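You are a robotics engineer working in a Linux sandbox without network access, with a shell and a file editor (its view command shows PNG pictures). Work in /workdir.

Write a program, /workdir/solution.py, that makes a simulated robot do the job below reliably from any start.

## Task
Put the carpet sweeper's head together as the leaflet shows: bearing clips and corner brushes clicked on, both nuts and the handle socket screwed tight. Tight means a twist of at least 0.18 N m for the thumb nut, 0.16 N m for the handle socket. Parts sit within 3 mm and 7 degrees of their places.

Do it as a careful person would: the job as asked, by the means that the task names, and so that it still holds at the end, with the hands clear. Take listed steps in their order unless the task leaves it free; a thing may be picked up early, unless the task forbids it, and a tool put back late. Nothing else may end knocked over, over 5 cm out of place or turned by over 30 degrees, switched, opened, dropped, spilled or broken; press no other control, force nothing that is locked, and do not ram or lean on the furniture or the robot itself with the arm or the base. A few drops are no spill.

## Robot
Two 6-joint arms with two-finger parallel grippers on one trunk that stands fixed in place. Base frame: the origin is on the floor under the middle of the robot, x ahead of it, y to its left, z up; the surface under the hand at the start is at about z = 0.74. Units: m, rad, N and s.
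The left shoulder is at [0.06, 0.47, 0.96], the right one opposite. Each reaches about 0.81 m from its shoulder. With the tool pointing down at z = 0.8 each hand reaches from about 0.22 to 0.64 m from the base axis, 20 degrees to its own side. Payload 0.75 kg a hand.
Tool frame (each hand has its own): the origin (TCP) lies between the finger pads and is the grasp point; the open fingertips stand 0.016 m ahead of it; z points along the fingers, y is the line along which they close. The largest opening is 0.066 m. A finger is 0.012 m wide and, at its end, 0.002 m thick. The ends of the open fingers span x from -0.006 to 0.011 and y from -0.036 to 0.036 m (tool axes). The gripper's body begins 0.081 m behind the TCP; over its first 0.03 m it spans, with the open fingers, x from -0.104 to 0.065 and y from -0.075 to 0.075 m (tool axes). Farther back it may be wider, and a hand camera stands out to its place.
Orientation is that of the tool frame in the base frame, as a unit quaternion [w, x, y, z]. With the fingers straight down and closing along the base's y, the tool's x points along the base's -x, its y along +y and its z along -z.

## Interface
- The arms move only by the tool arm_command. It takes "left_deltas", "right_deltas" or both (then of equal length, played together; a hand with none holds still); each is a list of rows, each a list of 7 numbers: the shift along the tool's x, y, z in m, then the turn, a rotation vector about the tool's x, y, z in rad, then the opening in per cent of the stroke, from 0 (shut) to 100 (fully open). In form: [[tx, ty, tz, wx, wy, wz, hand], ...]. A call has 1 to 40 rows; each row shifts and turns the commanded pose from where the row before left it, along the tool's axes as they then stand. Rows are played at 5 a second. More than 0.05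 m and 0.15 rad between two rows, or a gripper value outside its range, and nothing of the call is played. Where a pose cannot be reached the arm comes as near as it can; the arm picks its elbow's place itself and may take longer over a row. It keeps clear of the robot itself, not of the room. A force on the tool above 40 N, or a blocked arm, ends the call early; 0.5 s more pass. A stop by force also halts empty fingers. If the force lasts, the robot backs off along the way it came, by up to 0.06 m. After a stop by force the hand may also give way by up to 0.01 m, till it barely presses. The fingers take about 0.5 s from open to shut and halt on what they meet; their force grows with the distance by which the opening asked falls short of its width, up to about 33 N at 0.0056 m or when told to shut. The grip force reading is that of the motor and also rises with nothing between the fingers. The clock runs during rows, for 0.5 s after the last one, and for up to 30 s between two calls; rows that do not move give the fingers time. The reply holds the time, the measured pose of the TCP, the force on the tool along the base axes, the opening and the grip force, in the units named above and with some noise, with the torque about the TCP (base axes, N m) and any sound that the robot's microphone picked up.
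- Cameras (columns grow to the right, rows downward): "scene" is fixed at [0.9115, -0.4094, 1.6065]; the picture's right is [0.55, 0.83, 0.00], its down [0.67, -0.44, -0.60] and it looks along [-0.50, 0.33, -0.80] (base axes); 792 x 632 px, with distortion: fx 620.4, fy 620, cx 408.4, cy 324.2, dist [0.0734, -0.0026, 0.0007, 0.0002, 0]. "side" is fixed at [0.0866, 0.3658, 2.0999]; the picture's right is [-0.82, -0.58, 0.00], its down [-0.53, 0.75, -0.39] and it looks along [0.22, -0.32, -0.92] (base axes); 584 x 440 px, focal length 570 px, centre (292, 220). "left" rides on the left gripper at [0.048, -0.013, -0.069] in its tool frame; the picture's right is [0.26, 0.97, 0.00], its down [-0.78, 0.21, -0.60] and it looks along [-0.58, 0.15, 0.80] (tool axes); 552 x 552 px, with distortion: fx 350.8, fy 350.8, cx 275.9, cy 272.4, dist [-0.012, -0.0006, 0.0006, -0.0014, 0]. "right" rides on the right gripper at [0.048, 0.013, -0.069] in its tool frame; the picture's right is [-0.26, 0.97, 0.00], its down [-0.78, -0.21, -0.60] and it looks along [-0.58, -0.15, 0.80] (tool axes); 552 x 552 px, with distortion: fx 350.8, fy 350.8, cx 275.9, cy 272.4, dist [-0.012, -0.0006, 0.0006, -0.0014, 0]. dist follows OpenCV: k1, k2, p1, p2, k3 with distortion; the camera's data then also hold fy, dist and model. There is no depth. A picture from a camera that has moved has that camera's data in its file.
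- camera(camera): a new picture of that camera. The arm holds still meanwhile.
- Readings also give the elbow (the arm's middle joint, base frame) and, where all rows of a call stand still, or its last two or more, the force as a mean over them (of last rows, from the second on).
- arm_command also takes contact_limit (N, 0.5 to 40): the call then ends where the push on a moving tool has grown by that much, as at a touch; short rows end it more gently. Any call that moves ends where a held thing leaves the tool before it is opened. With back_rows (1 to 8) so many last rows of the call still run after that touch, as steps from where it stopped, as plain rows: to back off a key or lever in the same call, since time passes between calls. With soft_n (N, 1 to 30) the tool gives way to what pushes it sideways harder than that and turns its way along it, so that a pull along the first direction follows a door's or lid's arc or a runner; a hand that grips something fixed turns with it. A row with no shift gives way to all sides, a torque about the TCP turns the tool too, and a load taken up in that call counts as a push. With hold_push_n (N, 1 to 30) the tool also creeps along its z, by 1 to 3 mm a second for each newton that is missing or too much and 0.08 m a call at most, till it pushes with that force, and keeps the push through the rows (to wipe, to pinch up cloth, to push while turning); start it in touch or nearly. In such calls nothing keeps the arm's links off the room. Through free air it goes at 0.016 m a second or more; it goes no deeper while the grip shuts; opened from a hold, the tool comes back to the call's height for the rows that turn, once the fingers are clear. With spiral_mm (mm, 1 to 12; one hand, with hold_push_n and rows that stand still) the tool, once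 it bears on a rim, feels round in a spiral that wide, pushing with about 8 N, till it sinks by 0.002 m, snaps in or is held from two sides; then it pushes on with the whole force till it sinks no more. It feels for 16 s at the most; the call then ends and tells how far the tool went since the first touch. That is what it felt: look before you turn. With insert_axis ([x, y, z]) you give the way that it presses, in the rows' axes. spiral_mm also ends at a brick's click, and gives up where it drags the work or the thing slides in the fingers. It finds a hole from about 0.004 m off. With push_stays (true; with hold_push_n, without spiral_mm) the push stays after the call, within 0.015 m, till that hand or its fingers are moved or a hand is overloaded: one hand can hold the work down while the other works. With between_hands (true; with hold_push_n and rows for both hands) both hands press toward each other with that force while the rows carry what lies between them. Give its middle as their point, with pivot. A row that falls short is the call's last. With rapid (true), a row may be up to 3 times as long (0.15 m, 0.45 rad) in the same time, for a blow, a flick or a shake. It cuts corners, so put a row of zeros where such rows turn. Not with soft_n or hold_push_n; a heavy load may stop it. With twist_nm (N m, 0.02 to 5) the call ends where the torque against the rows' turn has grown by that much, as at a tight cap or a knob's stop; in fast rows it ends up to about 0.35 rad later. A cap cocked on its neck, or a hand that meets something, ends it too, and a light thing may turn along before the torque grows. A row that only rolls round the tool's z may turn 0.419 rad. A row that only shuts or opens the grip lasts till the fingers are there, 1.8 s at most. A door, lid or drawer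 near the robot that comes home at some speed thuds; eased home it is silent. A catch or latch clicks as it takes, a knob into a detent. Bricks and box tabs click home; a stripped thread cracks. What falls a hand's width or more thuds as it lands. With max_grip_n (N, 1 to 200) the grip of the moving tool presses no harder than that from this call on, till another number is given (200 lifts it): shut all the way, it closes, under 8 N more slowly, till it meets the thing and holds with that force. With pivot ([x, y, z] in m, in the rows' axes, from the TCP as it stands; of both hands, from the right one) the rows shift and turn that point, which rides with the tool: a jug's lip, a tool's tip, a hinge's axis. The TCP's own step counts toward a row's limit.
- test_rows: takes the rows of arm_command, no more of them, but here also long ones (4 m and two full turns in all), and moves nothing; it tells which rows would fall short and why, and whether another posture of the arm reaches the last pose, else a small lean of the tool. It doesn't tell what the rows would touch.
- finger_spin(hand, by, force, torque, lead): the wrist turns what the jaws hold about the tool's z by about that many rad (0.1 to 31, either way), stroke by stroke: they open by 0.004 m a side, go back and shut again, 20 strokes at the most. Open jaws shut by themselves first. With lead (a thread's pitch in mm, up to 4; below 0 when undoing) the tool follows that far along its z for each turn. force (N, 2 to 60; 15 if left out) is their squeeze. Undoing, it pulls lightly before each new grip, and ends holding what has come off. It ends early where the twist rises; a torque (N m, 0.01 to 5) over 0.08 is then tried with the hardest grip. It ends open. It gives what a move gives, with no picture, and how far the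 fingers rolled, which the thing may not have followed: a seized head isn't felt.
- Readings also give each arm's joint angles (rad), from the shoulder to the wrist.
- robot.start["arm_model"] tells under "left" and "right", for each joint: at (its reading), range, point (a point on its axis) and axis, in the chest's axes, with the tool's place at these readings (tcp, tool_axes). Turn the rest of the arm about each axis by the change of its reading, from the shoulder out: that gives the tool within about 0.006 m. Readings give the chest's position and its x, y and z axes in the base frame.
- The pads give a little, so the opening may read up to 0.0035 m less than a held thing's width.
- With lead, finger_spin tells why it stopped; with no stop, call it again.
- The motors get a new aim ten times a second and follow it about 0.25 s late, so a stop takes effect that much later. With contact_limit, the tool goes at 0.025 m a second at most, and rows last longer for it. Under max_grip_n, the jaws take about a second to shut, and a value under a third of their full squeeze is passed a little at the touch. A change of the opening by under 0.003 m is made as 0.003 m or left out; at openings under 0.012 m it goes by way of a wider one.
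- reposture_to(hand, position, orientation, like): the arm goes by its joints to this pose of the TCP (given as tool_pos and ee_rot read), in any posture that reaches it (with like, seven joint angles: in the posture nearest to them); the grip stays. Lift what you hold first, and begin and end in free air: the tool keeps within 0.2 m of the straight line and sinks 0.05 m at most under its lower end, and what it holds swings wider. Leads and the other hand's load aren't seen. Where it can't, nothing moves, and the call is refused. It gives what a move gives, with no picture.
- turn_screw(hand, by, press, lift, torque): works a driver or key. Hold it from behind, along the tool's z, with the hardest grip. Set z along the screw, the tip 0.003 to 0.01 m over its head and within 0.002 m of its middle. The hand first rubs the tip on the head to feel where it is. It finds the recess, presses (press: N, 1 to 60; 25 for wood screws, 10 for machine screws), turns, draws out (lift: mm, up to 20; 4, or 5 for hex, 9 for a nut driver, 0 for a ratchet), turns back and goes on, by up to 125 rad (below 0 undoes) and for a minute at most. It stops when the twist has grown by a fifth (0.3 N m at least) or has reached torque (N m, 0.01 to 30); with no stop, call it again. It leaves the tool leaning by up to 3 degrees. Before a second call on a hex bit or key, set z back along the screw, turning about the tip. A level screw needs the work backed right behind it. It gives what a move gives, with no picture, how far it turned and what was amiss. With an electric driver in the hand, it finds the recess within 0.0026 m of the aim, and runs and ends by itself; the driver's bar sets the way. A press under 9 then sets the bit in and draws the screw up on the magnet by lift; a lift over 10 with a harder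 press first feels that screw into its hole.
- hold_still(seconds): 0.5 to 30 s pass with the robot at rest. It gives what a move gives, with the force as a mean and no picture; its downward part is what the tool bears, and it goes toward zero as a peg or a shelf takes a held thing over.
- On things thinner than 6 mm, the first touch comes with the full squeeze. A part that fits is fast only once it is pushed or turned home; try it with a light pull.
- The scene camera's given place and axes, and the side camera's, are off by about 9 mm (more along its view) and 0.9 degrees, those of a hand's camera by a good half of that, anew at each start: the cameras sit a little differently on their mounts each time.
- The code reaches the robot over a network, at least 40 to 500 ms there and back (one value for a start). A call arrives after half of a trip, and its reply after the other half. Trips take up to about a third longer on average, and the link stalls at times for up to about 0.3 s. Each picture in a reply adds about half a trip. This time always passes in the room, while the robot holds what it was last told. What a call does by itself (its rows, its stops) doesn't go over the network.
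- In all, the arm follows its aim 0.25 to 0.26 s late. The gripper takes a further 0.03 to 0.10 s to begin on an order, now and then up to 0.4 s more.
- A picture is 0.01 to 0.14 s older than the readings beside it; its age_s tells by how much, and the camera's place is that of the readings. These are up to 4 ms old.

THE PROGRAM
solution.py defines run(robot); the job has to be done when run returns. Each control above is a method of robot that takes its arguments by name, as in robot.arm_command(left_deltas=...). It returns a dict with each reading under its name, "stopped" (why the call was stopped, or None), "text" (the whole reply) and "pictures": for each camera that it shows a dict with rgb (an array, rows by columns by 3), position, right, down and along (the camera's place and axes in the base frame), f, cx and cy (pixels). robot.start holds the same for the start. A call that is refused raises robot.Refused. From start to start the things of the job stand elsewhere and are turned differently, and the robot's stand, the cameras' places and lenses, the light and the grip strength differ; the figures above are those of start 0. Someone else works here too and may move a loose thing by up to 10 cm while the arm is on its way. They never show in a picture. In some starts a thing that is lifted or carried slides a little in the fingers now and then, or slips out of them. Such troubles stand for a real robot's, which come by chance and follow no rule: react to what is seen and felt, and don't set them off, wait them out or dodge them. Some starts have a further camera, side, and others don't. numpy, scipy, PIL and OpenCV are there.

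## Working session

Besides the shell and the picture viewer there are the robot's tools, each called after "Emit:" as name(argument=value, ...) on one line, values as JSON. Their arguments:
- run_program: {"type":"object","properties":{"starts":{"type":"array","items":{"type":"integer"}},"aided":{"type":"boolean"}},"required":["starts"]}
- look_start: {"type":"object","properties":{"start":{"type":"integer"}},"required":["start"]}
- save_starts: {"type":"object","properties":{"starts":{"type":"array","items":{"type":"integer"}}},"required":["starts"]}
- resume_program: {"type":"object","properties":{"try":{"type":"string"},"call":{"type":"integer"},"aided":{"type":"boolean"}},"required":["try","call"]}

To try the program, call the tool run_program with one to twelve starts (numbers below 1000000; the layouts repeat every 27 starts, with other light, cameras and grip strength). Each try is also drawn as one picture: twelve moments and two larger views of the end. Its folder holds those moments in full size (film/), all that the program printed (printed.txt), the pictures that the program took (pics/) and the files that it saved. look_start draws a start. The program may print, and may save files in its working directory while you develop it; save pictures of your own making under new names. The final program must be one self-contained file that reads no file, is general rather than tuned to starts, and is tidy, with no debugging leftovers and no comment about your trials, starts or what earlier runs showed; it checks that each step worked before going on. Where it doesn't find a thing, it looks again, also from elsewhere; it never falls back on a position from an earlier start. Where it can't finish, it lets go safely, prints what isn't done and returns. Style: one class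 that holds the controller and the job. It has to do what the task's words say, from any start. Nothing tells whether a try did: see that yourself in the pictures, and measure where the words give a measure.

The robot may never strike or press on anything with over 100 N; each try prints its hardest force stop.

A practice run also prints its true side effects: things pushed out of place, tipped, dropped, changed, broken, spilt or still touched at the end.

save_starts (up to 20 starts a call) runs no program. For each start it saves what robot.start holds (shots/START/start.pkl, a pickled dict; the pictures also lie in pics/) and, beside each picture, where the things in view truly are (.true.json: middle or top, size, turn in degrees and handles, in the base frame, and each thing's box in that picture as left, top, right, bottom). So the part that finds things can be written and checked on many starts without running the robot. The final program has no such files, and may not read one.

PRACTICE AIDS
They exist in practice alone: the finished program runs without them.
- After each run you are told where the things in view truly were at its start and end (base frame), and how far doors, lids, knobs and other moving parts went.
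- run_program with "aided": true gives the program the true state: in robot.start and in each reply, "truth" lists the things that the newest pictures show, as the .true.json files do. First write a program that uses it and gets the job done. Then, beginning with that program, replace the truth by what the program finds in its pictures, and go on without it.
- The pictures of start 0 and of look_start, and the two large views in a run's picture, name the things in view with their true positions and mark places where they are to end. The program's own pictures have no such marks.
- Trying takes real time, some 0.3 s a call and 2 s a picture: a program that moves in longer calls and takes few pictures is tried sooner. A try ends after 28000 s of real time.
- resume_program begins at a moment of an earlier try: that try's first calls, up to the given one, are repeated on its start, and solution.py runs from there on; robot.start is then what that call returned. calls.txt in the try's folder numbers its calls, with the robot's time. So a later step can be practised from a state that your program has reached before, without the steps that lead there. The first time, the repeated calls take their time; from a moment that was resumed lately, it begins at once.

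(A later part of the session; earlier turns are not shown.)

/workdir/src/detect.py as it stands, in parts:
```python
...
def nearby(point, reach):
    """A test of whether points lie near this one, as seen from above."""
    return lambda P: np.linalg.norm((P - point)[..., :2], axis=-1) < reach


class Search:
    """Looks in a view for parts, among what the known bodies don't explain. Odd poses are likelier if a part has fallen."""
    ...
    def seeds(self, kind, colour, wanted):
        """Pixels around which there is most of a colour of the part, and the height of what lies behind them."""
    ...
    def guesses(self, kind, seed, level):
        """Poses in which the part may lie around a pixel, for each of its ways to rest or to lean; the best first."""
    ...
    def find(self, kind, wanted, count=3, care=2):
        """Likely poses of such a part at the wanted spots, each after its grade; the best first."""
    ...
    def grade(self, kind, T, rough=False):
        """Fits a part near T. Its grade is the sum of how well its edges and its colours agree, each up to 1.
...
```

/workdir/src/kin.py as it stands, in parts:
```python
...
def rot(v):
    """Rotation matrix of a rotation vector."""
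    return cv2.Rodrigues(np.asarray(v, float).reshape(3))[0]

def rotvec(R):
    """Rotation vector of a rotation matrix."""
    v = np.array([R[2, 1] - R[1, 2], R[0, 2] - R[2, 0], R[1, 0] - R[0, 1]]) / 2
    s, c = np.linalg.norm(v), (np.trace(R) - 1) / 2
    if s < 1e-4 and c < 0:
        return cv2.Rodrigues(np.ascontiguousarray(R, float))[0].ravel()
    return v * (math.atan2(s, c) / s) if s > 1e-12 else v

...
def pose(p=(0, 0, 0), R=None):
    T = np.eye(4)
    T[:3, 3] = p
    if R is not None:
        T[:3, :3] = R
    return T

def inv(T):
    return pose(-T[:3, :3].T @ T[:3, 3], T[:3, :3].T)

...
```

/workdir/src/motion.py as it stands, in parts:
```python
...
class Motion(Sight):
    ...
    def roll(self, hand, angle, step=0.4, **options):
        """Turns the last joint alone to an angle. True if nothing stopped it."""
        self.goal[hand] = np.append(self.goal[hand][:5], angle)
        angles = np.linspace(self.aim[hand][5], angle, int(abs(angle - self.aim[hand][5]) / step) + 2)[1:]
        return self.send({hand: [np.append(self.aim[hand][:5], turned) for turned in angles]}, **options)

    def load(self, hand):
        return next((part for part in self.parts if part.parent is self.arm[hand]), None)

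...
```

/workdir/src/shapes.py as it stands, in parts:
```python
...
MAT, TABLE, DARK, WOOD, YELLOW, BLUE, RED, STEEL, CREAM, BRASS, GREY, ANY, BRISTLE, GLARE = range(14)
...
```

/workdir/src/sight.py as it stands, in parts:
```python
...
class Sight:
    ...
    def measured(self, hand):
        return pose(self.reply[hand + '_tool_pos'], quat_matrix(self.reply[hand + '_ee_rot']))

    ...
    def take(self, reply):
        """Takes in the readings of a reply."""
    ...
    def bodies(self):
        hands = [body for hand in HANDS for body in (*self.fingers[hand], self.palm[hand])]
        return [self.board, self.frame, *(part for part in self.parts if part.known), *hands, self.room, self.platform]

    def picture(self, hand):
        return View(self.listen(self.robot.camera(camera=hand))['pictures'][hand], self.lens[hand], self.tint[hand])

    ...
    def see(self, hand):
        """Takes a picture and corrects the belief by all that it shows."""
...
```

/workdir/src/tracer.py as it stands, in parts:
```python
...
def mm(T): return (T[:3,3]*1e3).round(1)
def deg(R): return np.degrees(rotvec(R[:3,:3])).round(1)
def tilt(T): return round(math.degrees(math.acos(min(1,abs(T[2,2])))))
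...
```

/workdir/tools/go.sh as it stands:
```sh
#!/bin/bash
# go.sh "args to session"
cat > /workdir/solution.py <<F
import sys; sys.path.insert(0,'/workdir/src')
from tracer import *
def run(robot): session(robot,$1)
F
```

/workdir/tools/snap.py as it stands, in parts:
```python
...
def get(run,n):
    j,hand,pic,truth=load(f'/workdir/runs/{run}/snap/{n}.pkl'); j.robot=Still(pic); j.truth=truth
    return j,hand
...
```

View /workdir/v/a.png

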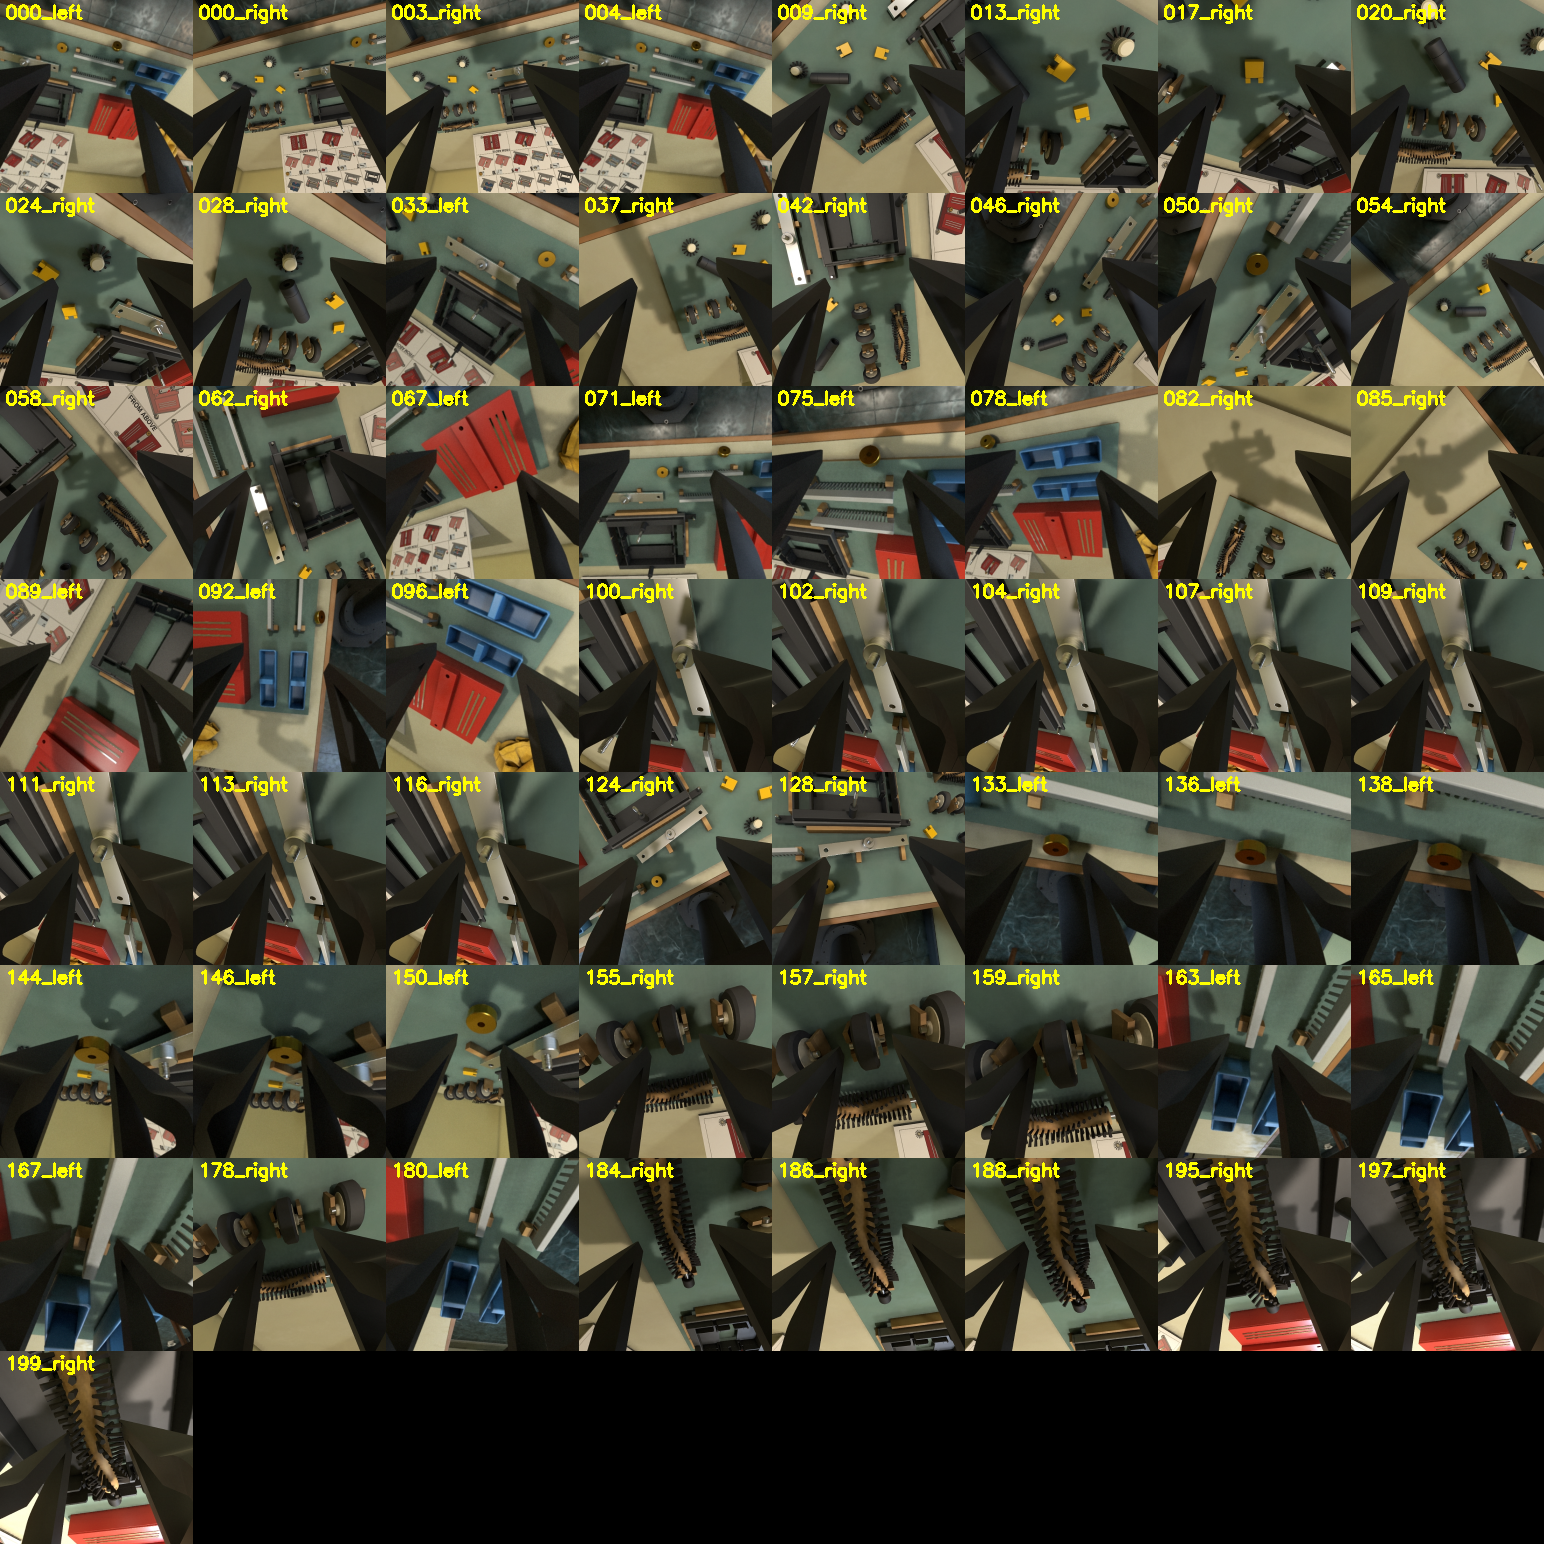

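```bash
cd /workdir; cat src/detect.py; cat tools/tr.sh tools/snap.py; cat tools/dry.py | head -80; cat tools/sub.py
```

```text
import copy
from vision import *
from models import *


def floor(kind, point):
    """The height of what a part lies on at a point: the yoke's two blocks, the mat or the table."""
    if kind == 'yoke' and np.all(np.abs(point - KINDS[kind].cradles[0][:3, 3])[:2] < [0.025, 0.07]):
        return 0.0098
    return 0 if on_mat(point) > 0 else -0.008


def lying_flat(kind, T, within):
    """The pose in which a part near T lies flat on its floor; None if that is too far from T."""
    shape, rests = SHAPES[kind], [rest for rest, _ in KINDS[kind].rests if KINDS[kind].stands and np.abs(rest[2]).max() > 0.9999]
    ups = np.array([rest[2] @ turn[:3, :3] for rest in rests for turn in KINDS[kind].turns]).reshape(-1, 3)
    if np.max(ups @ T[2, :3], initial=0) > 0.98:
        R = rot(np.cross(T[:3, :3] @ ups[np.argmax(ups @ T[2, :3])], UP)) @ T[:3, :3]
        flat = shape.resting(R, [*T[:2, 3], floor(kind, T[:3, 3])])
        if np.abs(apply(flat - T, shape.corners)[:, 2]).max() < within:
            return flat


def nearby(point, reach):
    """A test of whether points lie near this one, as seen from above."""
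    return lambda P: np.linalg.norm((P - point)[..., :2], axis=-1) < reach


class Search:
    """Looks in a view for parts, among what the known bodies don't explain. Odd poses are likelier if a part has fallen."""

    def __init__(self, view, bodies, fallen=False):
        self.fallen = fallen
        self.view, self.bodies, self.maps = copy.copy(view), [Body(body.kind, body.T, shape=body.shape) for body in bodies], {}
        self.view.lens = Body('lens', view.T)
        rays = view.rays(view.grid(4))
        depth, colour = view.cast(bodies, rays)
        rows = len(range(2, view.size[1], 4))
        self.depth = np.minimum(depth, 5).reshape(rows, -1)
        self.spot = view.T[:3, 3] + rays.reshape(rows, -1, 3) * self.depth[..., None]
        self.like = [likeness(view.hue, c) for c in range(GLARE)]
        for c, also in ((YELLOW, GLARE), (BRASS, GLARE), (BRISTLE, WOOD), (STEEL, CREAM)):
            self.like[c] = np.maximum(self.like[c], likeness(view.hue, also))
        self.known = np.max(self.like, axis=0) - 2
        shaded = cv2.resize(np.all(np.abs(self.spot[..., :2]) < [0.088, 0.1], axis=-1).astype(np.uint8), tuple(view.size)) > 0
        self.known[shaded] = np.maximum(self.known, self.like[DARK] - 0.8)[shaded]
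        for c in np.unique(colour):
            where = cv2.dilate((colour == c).reshape(rows, -1).astype(np.uint8), np.ones((2, 2)))
            where = cv2.resize(where, tuple(view.size), interpolation=cv2.INTER_NEAREST) > 0
            self.known[where] = np.maximum(self.known, self.like[c])[where]
        self.like[ANY] = np.max(self.like[DARK:], axis=0) - 1

    def odds(self, colour):
        """For each pixel, how much better this colour explains it than the known bodies do."""
        if colour not in self.maps:
            self.maps[colour] = np.clip(self.like[colour] - self.known, 0 if colour == BRISTLE else -2, 2)
        return self.maps[colour]

    def paint(self, kind, T, shifts):
        """How well the colours suit a part at T, moved by each of the shifts in pixels: 1 at best."""
        view, shape = self.view, SHAPES[kind]
        corners = view.project(apply(T, shape.corners))
        uv = corners.min(0) + np.ptp(corners, axis=0) * (np.mgrid[-3:19, -3:19].reshape(2, -1).T + 0.5) / 16
        depth, colour = view.cast([Body(kind, T, shape=shape)], view.rays(uv))
        inside = np.isfinite(depth)
        rim = (cv2.dilate(inside.reshape(22, 22).astype(np.uint8), np.ones((5, 5))).ravel() > 0) & ~inside
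        at = uv + shifts[:, None]
        cell = np.clip(at // 4, 0, np.array(self.depth.shape[::-1]) - 1).astype(int)
        seen = view.shows(at) & (rim | (self.depth[cell[..., 1], cell[..., 0]] > depth - 0.015))
        worth = -1.3 * rim * np.maximum(sample(self.odds(KINDS[kind].colour), at), 0)
        for c in np.unique(colour[inside]):
            k = inside & (colour == c)
            worth[:, k] = sample(self.odds(c), at[:, k])
        return (worth * seen).sum(1) / (2 * inside.sum() + 1)

    def seeds(self, kind, colour, wanted):
        """Pixels around which there is most of a colour of the part, and the height of what lies behind them."""
        size = np.sort(SHAPES[kind].high - SHAPES[kind].low) * self.view.f[0] / np.median(self.depth) / 4
        heat = cv2.resize(np.maximum(self.odds(colour), -0.3), self.depth.shape[::-1], interpolation=cv2.INTER_AREA)
        blur = (0.28 if colour == KINDS[kind].colour else 0.1) * math.sqrt(size[1] * size[2])
        heat = cv2.GaussianBlur(heat, (0, 0), min(blur, 20))
        hottest = (heat == cv2.dilate(heat, np.ones((5, 5)))) & (heat > 0.12)
        peaks = np.argwhere(hottest & wanted(self.spot) & (self.spot[..., 2] < 0.1))
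        return [(peak[::-1] * 4.0 + 2, self.spot[(*peak, 2)]) for peak in sorted(peaks, key=lambda peak: -heat[tuple(peak)])]

    def guesses(self, kind, seed, level):
        """Poses in which the part may lie around a pixel, for each of its ways to rest or to lean; the best first."""
        view, shape, eye = self.view, SHAPES[kind], self.view.T[:3, 3]

        def placed(uv, R, top):
            ray = view.rays(uv[None])[0]
            top = floor(kind, placed(uv, R, 0)[:3, 3]) if top is None else top
            return pose(eye + ray * (top - (shape.corners @ R[2]).min() - eye[2]) / min(ray[2], -0.1), R)

        ways = [(rest, period, np.eye(3), None if level < 0.03 else level) for rest, period in KINDS[kind].rests]
        point = placed(seed, ways[0][0], 0)[:3, 3]
        if abs(on_mat(point) + shape.radius / 3) < 0.6 * shape.radius + 0.006:
            outward = unit([on_mat(point) - on_mat(point + 1e-4 * axis) for axis in np.eye(3)])
            most = math.asin(min(0.8, 0.02 / shape.radius))
            tilts = np.linspace(most, 0.1, int(most / 0.14) + 1)
            ways += [(*ways[0][:2], rot(np.cross(UP, outward) * tilt), -0.008) for tilt in tilts]
        for rest, period, lean, top in ways:
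            found = []
            for yaw in range(0, max(period, 1), 20 if shape.radius < 0.05 else 10):
                R, uv = lean @ rz(math.radians(yaw)) @ rest, seed
                for reach in (0.6, 0.15):
                    T = placed(uv, R, top)
                    shifts = np.mgrid[-3:4, -3:4].reshape(2, -1).T / 3 * reach * shape.radius * view.f / math.dist(eye, T[:3, 3])
                    scores = self.paint(kind, T, shifts)
                    uv = uv + shifts[scores.argmax()]
                found.append((scores.max(), placed(uv, R, top)))
            yield sorted(found, key=lambda guess: -guess[0])

    def tumbled(self, kind, guesses):
        """Better guesses for a part that may lean on anything: the best ones are tilted at random, less and less."""
        rng, eye, radius = np.random.default_rng(0), self.view.T[:3, 3], SHAPES[kind].radius
        guesses = sorted(guesses, key=lambda guess: -guess[0])[:4]
        for width in np.array([0.7, 0.5, 0.3, 0.2, 0.1]) * min(1, 0.04 / radius):
            shifts = np.mgrid[-2:3, -2:3].reshape(2, -1).T * min(0.3 * width * radius, 0.005)
            for i, (_, T) in list(enumerate(guesses)) * 12:
                point = T[:3, 3] + unit(T[:3, 3] - eye) * rng.normal() * width * radius / 2
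                T = pose(point, rot(rng.normal(size=3) * width) @ T[:3, :3])
                scores = self.paint(kind, T, shifts * self.view.f / math.dist(eye, T[:3, 3]))
                if scores.max() > guesses[i][0]:
                    guesses[i] = scores.max(), pose(self.view.T[:3, :2] @ shifts[scores.argmax()]) @ T
        return guesses

    def find(self, kind, wanted, count=3, care=2):
        """Likely poses of such a part at the wanted spots, each after its grade; the best first."""
        found, colours = [], [KINDS[kind].colour] + [STEEL] * (kind == 'wheel')
        for seed, level in [seed for colour in colours for seed in self.seeds(kind, colour, wanted)[:count]]:
            guesses = [guess for way in self.guesses(kind, seed, level) for guess in way[:care]]
            least = max(0.03, max(guess[0] for guess in guesses) - 0.15 * care)
            graded = [self.grade(kind, T) for score, T in guesses if score > least]
            if self.fallen and graded and max(grade for grade, _ in graded) < 1.3:
                graded += [self.grade(kind, T, True) for _, T in self.tumbled(kind, guesses)]
            found += sorted(graded, key=lambda g: -g[0])[:care - 1]
        return sorted(found, key=lambda g: -g[0])

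    def grade(self, kind, T, rough=False):
        """Fits a part near T. Its grade is the sum of how well its edges and its colours agree, each up to 1.

        Away from the mat's edge, lying flat is likelier than any other pose. A nut's collar has more edges to show than its top.
        """
        shape, flat = SHAPES[kind], lying_flat(kind, T, 0.002)
        slack = 0.002 + 0.03 * shape.radius
        leans = abs(on_mat(T[:3, 3])) < shape.radius and abs(KINDS[kind].rests[0][0][2] @ T[2, :3]) > 0.55
        if rough:
            doubt = spread(2 * slack, min(0.15, 0.006 / shape.radius))
        else:
            doubt = spread([slack, slack, 0.0015], [0.07, 0.07, 0.1], T)
        tries = [(T, doubt, 0.04 if leans or self.fallen and flat is None else 0.2)]
        if flat is not None:
            tries.append((flat, spread([slack, slack, 6e-4], [0.008, 0.008, 0.1], flat), 0))
        graded = []
        for T, doubt, odd in tries:
            step, _, support = self.view.fit(Body(kind, T, shape=shape), self.bodies, doubt)
            T = T @ step_of(step)
            collar = 0.15 * (kind == 'nut' and T[2, 2] < -0.7)
            graded.append(((support or 0) + self.paint(kind, T, np.zeros((1, 2)))[0] - odd + collar, T))
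        return max(graded, key=lambda g: g[0])
#!/bin/bash
# tr.sh run_start [from-call] [to-call] : compact trace
r=$(printf "%03d" ${1%_*}); awk -v a=${2:-0} -v b=${3:-99999} '$1>=a && $1<=b' /workdir/runs/${r}_start${1#*_}/trace.txt | grep -v "the hardest at [0-9]* N$" | sed 's/  */ /g; s/\[ /[/g; s/\. / /g; s/\.\]/]/g; s/^ //' | cut -c1-${W:-190}
"""snap.py [-c kind] [-n cols] [-s size] run:call ... : replays see() on snapshots and draws the belief."""
import sys; sys.path[:0]=['/workdir/src','/workdir/tools']
from tracer import *
from draw import *
class Still:
    def __init__(s,r): s.r=r
    def camera(s,camera): return s.r
def get(run,n):
    j,hand,pic,truth=load(f'/workdir/runs/{run}/snap/{n}.pkl'); j.robot=Still(pic); j.truth=truth
    return j,hand
def name(a):
    run,n=a.split(':'); r,s=run.split('_'); return f'{int(r):03d}_start{s}',n
def crop(v,bodies,others,P,r,size,gamma=.65):
    u=v.project(P); k=r*v.f[0]/math.dist(P,v.T[:3,3]); u=np.clip(u,k,552-k) if k<276 else np.array([276,276]); k=min(k,276)
    return cv2.resize(overlay(v,bodies,others,s=size/2/k,crop=(u[0]-k,u[1]-k,u[0]+k,u[1]+k),gamma=gamma),(size,size))
if __name__=='__main__':
    import argparse; ap=argparse.ArgumentParser(); ap.add_argument('-c'); ap.add_argument('-n',type=int,default=3); ap.add_argument('-s',type=int,default=440); ap.add_argument('-z',type=float,default=1.5); ap.add_argument('-r',action='store_true'); ap.add_argument('-g',type=float,default=.65); ap.add_argument('a',nargs='+'); A=ap.parse_args()
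    ims=[];lab=[]
    for a in A.a:
        run,ns=name(a)
        for n in ns.split(','):
            j,h=get(run,n); v=j.see(h); B=[b for b in j.bodies() if b.kind not in('room','platform','palm')]; D=[] if A.r else B
            if A.c:
                p=j.load(h) or j.focus if A.c=='focus' else min((p for p in j.parts if p.kind==A.c and p.known),key=lambda p:np.abs(v.project(p.T[:3,3])-276).max())
                ims.append(crop(v,D,j.bodies(),p.T[:3,3],p.shape.radius*A.z,A.s,A.g))
            else: ims.append(overlay(v,D,j.bodies(),s=A.s/552,gamma=A.g))
            lab.append(f'{run[8:]}:{n}')
    mosaic(ims,min(A.n,len(ims)),'/workdir/v/a.png',lab)
"""dry.py shard moves run_start...: plays the job on the belief alone (no physics), with random moves by someone."""
import sys,glob; sys.path[:0]=['/workdir/src','/workdir/tools']
import tracer
from tracer import *
def setq(s,hand,q):
    T=fk(hand,q); s.reply=dict(s.reply,text='',stopped=None); s.reply[hand+'_tool_pos']=T[:3,3]; s.reply[hand+'_ee_rot']=np.roll(Rotation.from_matrix(T[:3,:3]).as_quat(),1)
    s.reply[hand+'_width']=s.held if s.opening[hand]==0 and s.load(hand) else s.opening[hand]
    s.goal[hand]=s.aim[hand]=q; s.take(s.reply)
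def drive(s,paths,**k):
    for h,p in paths.items():
        assert not np.isnan(p).any(),'nan path'
        setq(s,h,p[-1])
    return True
Job.drive=drive; Job.anchor=lambda s,h:None; Job.see=lambda s,h:type("V",(),dict(placed=True)); Job.recognise=lambda *a:None; Job.look_at=lambda *a:None; Job.click=lambda s,*a:True; Job.seek=lambda s,n=None:None
def grip(s,h,o,**k):
    s.opening[h]=o; s.reply[h+'_width']=o or (dict(right=.031,left=.024)[h] if s.tied else s.want); return s.reply[h+'_width']
Job.grip=grip
def stroke(s,p,firm):
    h,g,w=p.threaded[:3]; s.grip(h,w+.014); p.local=p.threaded.seat; s.shift(h,raised(p.T@g,.012)); return False
Job.stroke=stroke
def confirm(s,p,seat,t=0): p.done=True; p.local=seat
Job.confirm=confirm
pick=Job.pick; LOG=[]
def pk(s,p,m):
    s.want=m.width; p.support=None; s.n+=1
    if s.n in s.events and KINDS[p.kind].stands:
        for _ in range(300):
            d=s.dice.uniform(.04,.1); a=s.dice.uniform(0,7); T=pose(p.T[:3,3]+[d*math.cos(a),d*math.sin(a),0],rz(s.dice.uniform(-.5,.5))@p.T[:3,:3])
            T=p.shape.resting(T[:3,:3],[*T[:2,3],0]); b=Body('',raised(T,.012),shape=p.shape)
            if on_mat(T[:3,3])>.003 and all(Body('',T,shape=p.shape).apart(o,.004)>=.004 for o in s.fixed() if o not in (p,s.board,s.room)) and b.apart(s.board,.011)>.0105:
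                p.local=T; LOG.append(f'MOVED {p.kind}{mm(T)[:2].round()}'); raise Trouble('moved')
    LOG.append(p.kind[0]+p.kind[-1]); pick(s,p,m)
Job.pick=pk
drag=Job.drag
def dg(s,goal):
    if math.dist(inv(s.base.T)[:2,3],inv(goal)[:2,3])>=.02: LOG.append('DRAG')
    drag(s,goal)
Job.drag=dg
cw=Job.clear_way
def c(s,p,seat): LOG.append(f'CLEAR({p.kind})'); cw(s,p,seat)
Job.clear_way=c
class R:
    class Refused(Exception): pass
import builtins,work
work.print=lambda t:LOG.append(t) if 'moved' not in t else None
def play(f,moves,seed):
    t=time.process_time()
    j=load(f)[0]; j.robot=R; j.halt=None; j.n=0; j.dice=np.random.default_rng(seed); j.rng=np.random.default_rng(seed); j.events=set(j.dice.choice(32,moves,replace=False)+1); j.want=.02; LOG.clear(); t=time.process_time()
    ok=all(j.persist(*st) for st in list(j.steps())[1:])
    if not ok: dump(j,f'/workdir/v/dry_{f.split("start")[1].split("/")[0]}_{seed}.pkl')
    else: j.finish()
    print(f.split('start')[1].split('/')[0],seed,'OK' if ok else 'FAIL',j.n,'picks %.0fs'%(time.process_time()-t),*[l for l in LOG if len(l)>2][:14],flush=True)
if __name__=='__main__':
    L={}
    for f in sorted(glob.glob('/workdir/runs/0[3-9]*/snap/step1.pkl')):
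        s=int(f.split('start')[1].split('/')[0].split('_')[0])
        if '036_start112' not in f and (len(sys.argv)<5 or str(s) in sys.argv[4:]): L[s%27]=f
    for f in list(L.values())[int(sys.argv[1])::2]: play(f,int(sys.argv[2]),int(sys.argv[3]))
def sub(f,a,b,n=1):
    f='/workdir/src/'+f+'.py'; s=open(f).read(); assert a in s,(f,a); open(f,'w').write(s.replace(a,b,n))
```

```bash
cd /workdir; tools/go.sh "until=3,setbacks=1,minutes=15"; cat solution.py
```

```text
import sys; sys.path.insert(0,'/workdir/src')
from tracer import *
def run(robot): session(robot,until=3,setbacks=1,minutes=15)
```

Emit:
run_program(starts=[317,321], aided=true)

```text
start 317: the program ran to its end; ended at 557 s after 281 calls; force stops 0; side effects: none; picture: runs/051_start317/film.png
truly, at the start (base frame, m): brush roller middle [0.62, -0.335, 0.773], turned 0.0 degrees; sweeper wheel middle [0.53, -0.245, 0.773], turned 0.0 degrees; sweeper wheel middle [0.53, -0.303, 0.773], turned 0.0 degrees; fluff pan middle [0.422, 0.315, 0.771], turned -90.0 degrees; brush comb middle [0.415, 0.135, 0.771], turned -90.0 degrees; sweeper wheel middle [0.53, -0.361, 0.773], turned 0.0 degrees; sweeper wheel middle [0.53, -0.419, 0.773], turned 0.0 degrees; fluff pan middle [0.303, 0.392, 0.768], turned 83.0 degrees; brush comb middle [0.355, 0.135, 0.771], turned -90.0 degrees; sweeper hood middle [0.585, 0.316, 0.772], turned 94.0 degrees; handle yoke middle [0.415, -0.085, 0.775], turned 0.0 degrees; bearing clip middle [0.464, -0.247, 0.752], turned 90.0 degrees; corner brush middle [0.314, -0.343, 0.757], turned -29.0 degrees; thumb nut middle [0.363, 0.031, 0.755], turned 99.0 degrees; bearing clip middle [0.388, -0.33, 0.752], turned -4.0 degrees; corner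 brush middle [0.373, -0.413, 0.759], turned 87.0 degrees
truly, at the end (base frame, m): brush roller middle [0.531, -0.513, 0.773], turned -1.0 degrees; sweeper wheel middle [0.441, -0.422, 0.773], turned -1.0 degrees; sweeper wheel middle [0.441, -0.48, 0.773], turned -1.0 degrees; fluff pan middle [0.341, 0.139, 0.771], turned -91.0 degrees; brush comb middle [0.331, -0.041, 0.771], turned -91.0 degrees; sweeper wheel middle [0.44, -0.538, 0.773], turned -1.0 degrees; sweeper wheel middle [0.439, -0.596, 0.773], turned -1.0 degrees; fluff pan middle [0.434, -0.02, 0.771], turned 164.0 degrees; brush comb middle [0.271, -0.04, 0.771], turned -91.0 degrees; sweeper hood middle [0.504, 0.138, 0.772], turned 94.0 degrees; handle yoke middle [0.329, -0.261, 0.775], turned -1.0 degrees; bearing clip middle [0.376, -0.423, 0.752], turned 91.0 degrees; corner brush middle [0.363, -0.579, 0.759], turned 168.0 degrees; thumb nut middle [0.278, -0.144, 0.755], turned 98.0 degrees; bearing clip middle [0.299, -0.505, 0.752], turned -5.0 degrees; corner brush middle [0.283, -0.588, 0.759], turned 86.0 degrees

start 321: the program ran to its end; ended at 232 s after 126 calls; force stops 0; side effects: none; picture: runs/051_start321/film.png
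truly, at the start (base frame, m): brush roller middle [0.67, -0.335, 0.773], turned 0.0 degrees; sweeper wheel middle [0.579, -0.245, 0.773], turned 0.0 degrees; sweeper wheel middle [0.579, -0.303, 0.773], turned 0.0 degrees; fluff pan middle [0.472, 0.315, 0.771], turned -90.0 degrees; brush comb middle [0.465, 0.135, 0.771], turned -90.0 degrees; sweeper wheel middle [0.579, -0.361, 0.773], turned 0.0 degrees; sweeper wheel middle [0.579, -0.419, 0.773], turned 0.0 degrees; fluff pan middle [0.402, 0.315, 0.771], turned -90.0 degrees; brush comb middle [0.405, 0.135, 0.771], turned -90.0 degrees; sweeper hood middle [0.62, 0.275, 0.772], turned -90.0 degrees; handle yoke middle [0.464, -0.066, 0.775], turned -1.0 degrees; bearing clip middle [0.511, -0.218, 0.752], turned -145.0 degrees; corner brush middle [0.405, -0.222, 0.759], turned 123.0 degrees; thumb nut middle [0.403, 0.029, 0.755], turned -176.0 degrees; bearing clip middle [0.453, -0.275, 0.752], turned 73.0 degrees; corner brush middle [0.418, -0.381, 0.759], turned -37.0 degrees
truly, at the end (base frame, m): brush roller middle [0.528, -0.51, 0.773], turned 0.0 degrees; sweeper wheel middle [0.438, -0.419, 0.773], turned 0.0 degrees; sweeper wheel middle [0.438, -0.477, 0.773], turned 0.0 degrees; fluff pan middle [0.335, 0.141, 0.771], turned -90.0 degrees; brush comb middle [0.327, -0.039, 0.771], turned -90.0 degrees; sweeper wheel middle [0.438, -0.535, 0.773], turned 0.0 degrees; sweeper wheel middle [0.437, -0.593, 0.773], turned 0.0 degrees; fluff pan middle [0.265, 0.142, 0.771], turned -90.0 degrees; brush comb middle [0.267, -0.038, 0.771], turned -90.0 degrees; sweeper hood middle [0.482, 0.1, 0.772], turned -90.0 degrees; handle yoke middle [0.324, -0.24, 0.775], turned -1.0 degrees; bearing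 clip middle [0.37, -0.392, 0.752], turned -150.0 degrees; corner brush middle [0.264, -0.395, 0.759], turned 123.0 degrees; thumb nut middle [0.264, -0.144, 0.755], turned -176.0 degrees; bearing clip middle [0.312, -0.448, 0.752], turned 81.0 degrees; corner brush middle [0.276, -0.554, 0.759], turned -37.0 degrees
```

```bash
cd /workdir; cp keep/built_049.py solution.py; W=170 tools/tr.sh 51_321 | grep -v shift | head -90; ls runs/051_start321/pics/*.png | xargs -n1 basename | head -34 | tr '\n' ' '; cat runs/050_start321/pics/033_left.json
```

```text
3 2 find_board right True cpu 1.5
4 2 find_board left True cpu 1.6
4 2 seek
8 13 see r S0.67 b0.63 f0.73 
8 13 stock cpu 2.5 clip[-99 -193 4]:1.74 clip[-157 -250 4]:1.74 roller[60 -310 25]:1.62 socket[-133 -315 12]:1.59 brush[-205 -197 11]:1.52 wheel[-30 -394 25]:1.42 wheel[-
8 13 adopt roller [60 -310 25] 0.0007
8 13 adopt wheel [-30 -394 25] 0.0007
8 13 adopt wheel [-30 -220 25] 0.0007
8 13 adopt wheel [-30 -336 25] 0.0007
8 13 adopt wheel [-30 -278 25] 0.0007
8 13 examine clip [-99 -193 4]
11 19 see r S0.71 b0.71 f0.73 
11 19 adopt clip [-99 -193 4] 0.0020
11 19 examine clip [-157 -250 4]
14 23 see r S0.73 b0.75 f0.76 
14 23 adopt clip [-157 -250 4] 0.0020
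14 23 examine socket [-133 -315 12]
17 28 see r S0.73 b0.73 f0.78 
17 28 adopt socket [-133 -315 12] 0.0020
17 28 examine brush [-205 -197 11]
20 32 see r S0.68 b0.67 f0.71 
20 32 adopt brush [-205 -196 11] 0.0020
20 32 examine brush [-192 -356 11]
23 36 see r S0.74 b0.75 f0.70 
23 36 adopt brush [-192 -356 11] 0.0020
23 36 examine yoke [-148 -41 27]
27 45 see l S0.63 b0.65 f0.65 wheel:0.40
31 56 see r S0.69 b0.62 f0.76 
31 56 adopt yoke [-146 -41 27] 0.0020
34 62 see r S0.74 b0.73 f0.74 
34 62 stock cpu 0.4
37 67 see r S0.68 b0.71 f0.68 
37 67 stock cpu 1.0 nut[-207 54 7]:1.60 nut[-246 197 5]:1.54 comb[-205 160 23]:1.49 comb[-145 160 23]:1.46 hood[10 300 24]:0.98
37 67 adopt comb [-205 160 23] 0.0007
37 67 adopt comb [-145 160 23] 0.0007
37 67 examine nut [-207 54 7]
41 78 see l S0.66 b0.69 f0.64 wheel:0.37
41 78 adopt nut [-208 54 8] 0.0020
41 78 examine nut [-246 197 5]
44 82 see l S0.73 b0.75 f0.69 
44 82 adopt nut [-246 198 3] 0.0020
44 82 examine hood [10 300 24]
47 87 see l S0.63 b0.59 f0.67 
47 87 adopt hood [10 300 24] 0.0020
50 92 see r S0.70 b0.72 f0.71 
50 92 stock cpu 0.2
53 99 see r S0.75 b0.74 f0.75 
53 99 stock cpu 0.2
56 102 see r S0.69 b0.71 f0.74 
56 102 stock cpu 0.2
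59 108 see r S0.80 b0.78 f0.00 
59 108 stock cpu 0.2
63 117 see r S0.75 b0.73 f0.72 
63 117 stock cpu 0.2
66 124 see r S0.81 b0.82 f0.00 
66 124 stock cpu 0.2
69 129 see r S0.73 b0.75 f0.00 
69 129 stock cpu 0.2
72 134 see l S0.77 b0.71 f0.72 
72 134 stock cpu 0.4
75 139 see l S0.75 b0.75 f0.71 
75 139 stock cpu 0.7 pan[-138 341 22]:1.72 pan[-208 341 22]:1.62
75 139 examine pan [-138 341 22]
78 143 see l S0.67 b0.64 f0.00 
78 143 adopt pan [-138 339 22] 0.0020
78 143 examine pan [-208 341 22]
81 148 see l S0.71 b0.60 f0.64 
81 148 adopt pan [-208 340 22] 0.0020
81 148 == step 1 call 81
81 148 tidy
81 148 plan nut@[-246 198 4]t49 l>[-194 -58 7] lean 19 30 goal tilt 0 cpu 1.3
81 148 pick nut@[-246 198 4]t49 l>[-194 -58 7]
84 158 see l S0.73 b0.71 f0.00 nut s0.77 [-246.3 198.4 4 ] t49
86 161 see l S0.70 b0.72 f0.00 nut s0.75 [-246.3 198.4 4.1] t49
88 163 see l S0.72 b0.70 f0.00 nut s0.75 [-246.3 198.4 4.3] t48
89 164 grip l 0.0 -> 25.7
90 166 put nut@[-247 197 28]t48 l>[-194 -58 7]
93 173 see l S0.60 b0.65 f0.68 nut s0.76 [-193.7 -59.2 33.3] t1 in hand [0.9 -0 14.1]
95 176 see l S0.62 b0.61 f0.00 nut s0.76 [-194.7 -55.6 9.7] t1 in hand [1.1 0 13.9]
96 178 release nut@[-193 -58 8]t0 l>[-194 -58 7]
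97 179 grip l 36.0 -> 35.9
99 182 see l S0.61 b0.66 f0.70 nut s0.74 [-193.8 -57.2 7.2] t0
99 182 == step 2 call 99
103 195 see r S0.70 b0.67 f0.00 nut s0.00 [-193.8 -57.2 7.2] t0
105 197 see r S0.69 b0.67 f0.00 nut s0.00 [-193.8 -57.2 7.2] t0
107 199 see r S0.68 b0.68 f0.00 nut s0.00 [-193.8 -57.2 7.2] t0
110 205 see l S0.67 b0.71 f0.00 nut s0.00 [-193.8 -57.2 7.2] t0
112 207 see l S0.66 b0.67 f0.00 nut s0.00 [-193.8 -57.2 7.2] t0
114 209 see l S0.63 b0.65 f0.00 nut s0.00 [-193.8 -57.2 7.2] t0
115 211 grip r 0.0 -> 30.8
000_left.png 000_right.png 000_scene.png 000_side.png 003_right.png 004_left.png 009_right.png 013_right.png 017_right.png 020_right.png 024_right.png 028_right.png 033_left.png 039_right.png 043_right.png 046_right.png 053_left.png 056_left.png 060_left.png 064_right.png 068_right.png 071_right.png 075_right.png 080_right.png 084_right.png 088_right.png 091_left.png 095_left.png 098_left.png 102_left.png 106_left.png 108_left.png 110_left.png 116_left.png {"position": [0.3798, -0.0116, 0.9921], "right": [-0.3885, 0.8469, -0.3628], "down": [0.7647, 0.5162, 0.3859], "along": [0.5142, -0.1274, -0.8482], "f": 350.8, "cx": 275.9, "cy": 272.4, "fy": 350.8, "dist": [-0.012, -0.0006, 0.0006, -0.0014, 0], "model": "radial", "age_s": 0.11}xargs: basename: terminated by signal 13
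```

```bash
cd /workdir; cat runs/051_start321/pics/033_left.json; echo; cat > /tmp/y.py <<'E'
import sys; sys.path[:0]=['/workdir/src','/workdir/tools']
from snap import *
import json
from PIL import Image
def swap(run,n,pic,file):
    j,h=get(run,n); p=j.robot.r['pictures'][h]; q=json.load(open(file+'.json'))
    C=lambda p:pose(p['position'],rot(rotvec(np.array([p['right'],p['down'],p['along']],float).T)))
    T=C(q)@inv(C(p))@j.measured(h)
    j.reply=dict(j.reply); j.reply[h+'_tool_pos']=T[:3,3]; j.reply[h+'_ee_rot']=np.roll(Rotation.from_matrix(T[:3,:3]).as_quat(),1); j.take(j.reply)
    p['rgb']=np.array(Image.open(file+'.png').convert('RGB')); return j,h
for k in (0,1):
    j,h=swap('051_start321',27,0,'/workdir/runs/050_start321/pics/033_left') if k else get('051_start321',27)
    v=j.see(h); S=Search(v,j.bodies()); print('placed',v.placed)
    T0=pose([-.148,-.041,.027])
    for g,T in [S.grade('yoke',T0)]+S.find('yoke',nearby(T0[:3,3],.12),2,3): print('%.2f'%g,mm(T),deg(T),tilt(T))
    print('guess'); 
    for seed,level in S.seeds('yoke',STEEL,nearby(T0[:3,3],.12))[:2]:
        for way in S.guesses('yoke',seed,level):
            for sc,T in way[:3]:
                g,T2=S.grade('yoke',T); print(seed,'%.3f'%level,'%.2f'%sc,mm(T),'->','%.2f'%g,mm(T2),deg(T2))
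E
python /tmp/y.py
```

```text
{"position": [0.3786, -0.0107, 0.9941], "right": [-0.3077, 0.8823, -0.3562], "down": [0.7914, 0.4452, 0.4189], "along": [0.5282, -0.153, -0.8352], "f": 350.8, "cx": 275.9, "cy": 272.4, "fy": 350.8, "dist": [-0.012, -0.0006, 0.0006, -0.0014, 0], "model": "radial", "age_s": 0.107}
placed True
1.18 [-146.2  -41.1   26.7] [ 0.3 -0.  -1. ] 0
1.18 [-146.2  -41.1   26.7] [ 0.3 -0.  -0.9] 0
1.17 [-146.2  -41.1   26.7] [ 0.3 -0.  -1. ] 0
1.17 [-146.2  -41.    26.7] [ -0.1  -0.3 179. ] 0
0.91 [-137.6  -41.6   21.1] [  1.4 110.4   0.8] 70
guess
[326. 222.] 0.010 0.59 [-142.3  -39.4   26.8] -> 1.18 [-146.2  -41.1   26.7] [ 0.3 -0.  -0.9]
[326. 222.] 0.010 0.15 [-144.1  -34.3   26.8] -> 1.17 [-146.2  -41.    26.7] [ -0.1  -0.3 179. ]
[326. 222.] 0.010 -0.02 [-124.5   56.    17. ] -> 0.28 [-138.5   61.5   16.7] [  0.1  -0.  177.7]
[326. 222.] 0.010 0.58 [-137.4  -33.1   21.1] -> 0.87 [-137.4  -29.6   20.9] [  1.5 110.7   1.1]
[326. 222.] 0.010 -0.00 [-137.9  -56.2   21.1] -> 0.75 [-137.9  -57.    21.2] [  1.3 110.2   0.7]
[326. 222.] 0.010 -0.04 [-112.6   62.3   11.3] -> -0.14 [-113.9   67.1   11.2] [ 15.  108.4 -12.1]
[254. 186.] -0.000 0.65 [-144.5  -37.2   26.8] -> 1.17 [-146.2  -41.1   26.7] [ 0.3 -0.  -1. ]
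[254. 186.] -0.000 0.18 [-146.9  -43.3   26.8] -> 1.18 [-145.7  -41.5   23.7] [ -8.8   1.4 178.5]
[254. 186.] -0.000 -0.02 [-142.4  -41.7   26.8] -> 1.17 [-146.2  -41.2   26.7] [ 0.3 -0.  -0.9]
[254. 186.] -0.000 0.57 [-135.7  -42.1   21.1] -> 0.91 [-137.6  -41.6   21.1] [  1.4 110.4   0.8]
[254. 186.] -0.000 0.04 [-133.2  -25.3   21.1] -> 0.83 [-137.4  -27.8   21.3] [  1.  110.3  -0.8]
[254. 186.] -0.000 -0.21 [-139.7  -13.2   21.1] -> 0.61 [-137.2  -14.5   21.2] [  1.4 110.8   0.9]
placed True
1.20 [-145.4  -41.6   23.2] [-1.1 -5.3 -1.4] 5
1.32 [-145.6  -41.7   22.2] [-14.9   3.  177.9] 10
1.13 [-146.3  -41.1   26.8] [ 0.3 -0.  -0.9] 0
1.13 [-146.3  -41.1   26.8] [ 0.3 -0.  -0.9] 0
1.07 [-146.9  -49.8   23.9] [-20.9  12.3 175.8] 16
guess
[318. 226.] 0.010 0.64 [-144.1  -43.4   26.8] -> 1.13 [-146.3  -41.1   26.8] [ 0.3 -0.  -0.9]
[318. 226.] 0.010 0.20 [-148.3  -45.3   26.8] -> 1.32 [-145.6  -41.7   22.2] [-14.9   3.  177.9]
[318. 226.] 0.010 -0.14 [-122.    62.7   17. ] -> 0.26 [-130.2   63.3   17. ] [ -0.    0.  169.1]
[318. 226.] 0.010 0.55 [-138.1  -30.5   21.1] -> 0.80 [-137.5  -29.    21.2] [  1.4 110.6   1. ]
[318. 226.] 0.010 0.08 [-135.6  -34.9   21.1] -> 0.90 [-137.5  -33.5   21.1] [  1.2 110.6   0.3]
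[318. 226.] 0.010 -0.10 [-116.2   57.1   11.3] -> -0.34 [-117.3   58.2   11.2] [ 21. 102. -15.]
[250. 186.] -0.000 0.64 [-143.8  -41.7   26.8] -> 1.13 [-146.3  -41.1   26.8] [ 0.3 -0.  -0.9]
[250. 186.] -0.000 0.20 [-147.2  -54.    26.8] -> 1.07 [-146.9  -49.8   23.9] [-20.9  12.3 175.8]
[250. 186.] -0.000 -0.07 [-143.8  -41.7   26.8] -> 1.12 [-146.3  -41.1   26.8] [ 0.4 -0.  -0.8]
[250. 186.] -0.000 0.56 [-138.2  -31.6   21.1] -> 0.80 [-137.5  -29.2   21.1] [  1.5 110.6   1.2]
[250. 186.] -0.000 0.15 [-135.5  -35.4   21.1] -> 0.80 [-137.3  -29.9   20.7] [  1.4 110.6   1. ]
[250. 186.] -0.000 -0.10 [-140.9    9.7   21.1] -> 0.37 [-138.6   10.6   21.5] [ -2.3 118.9  -0. ]
```

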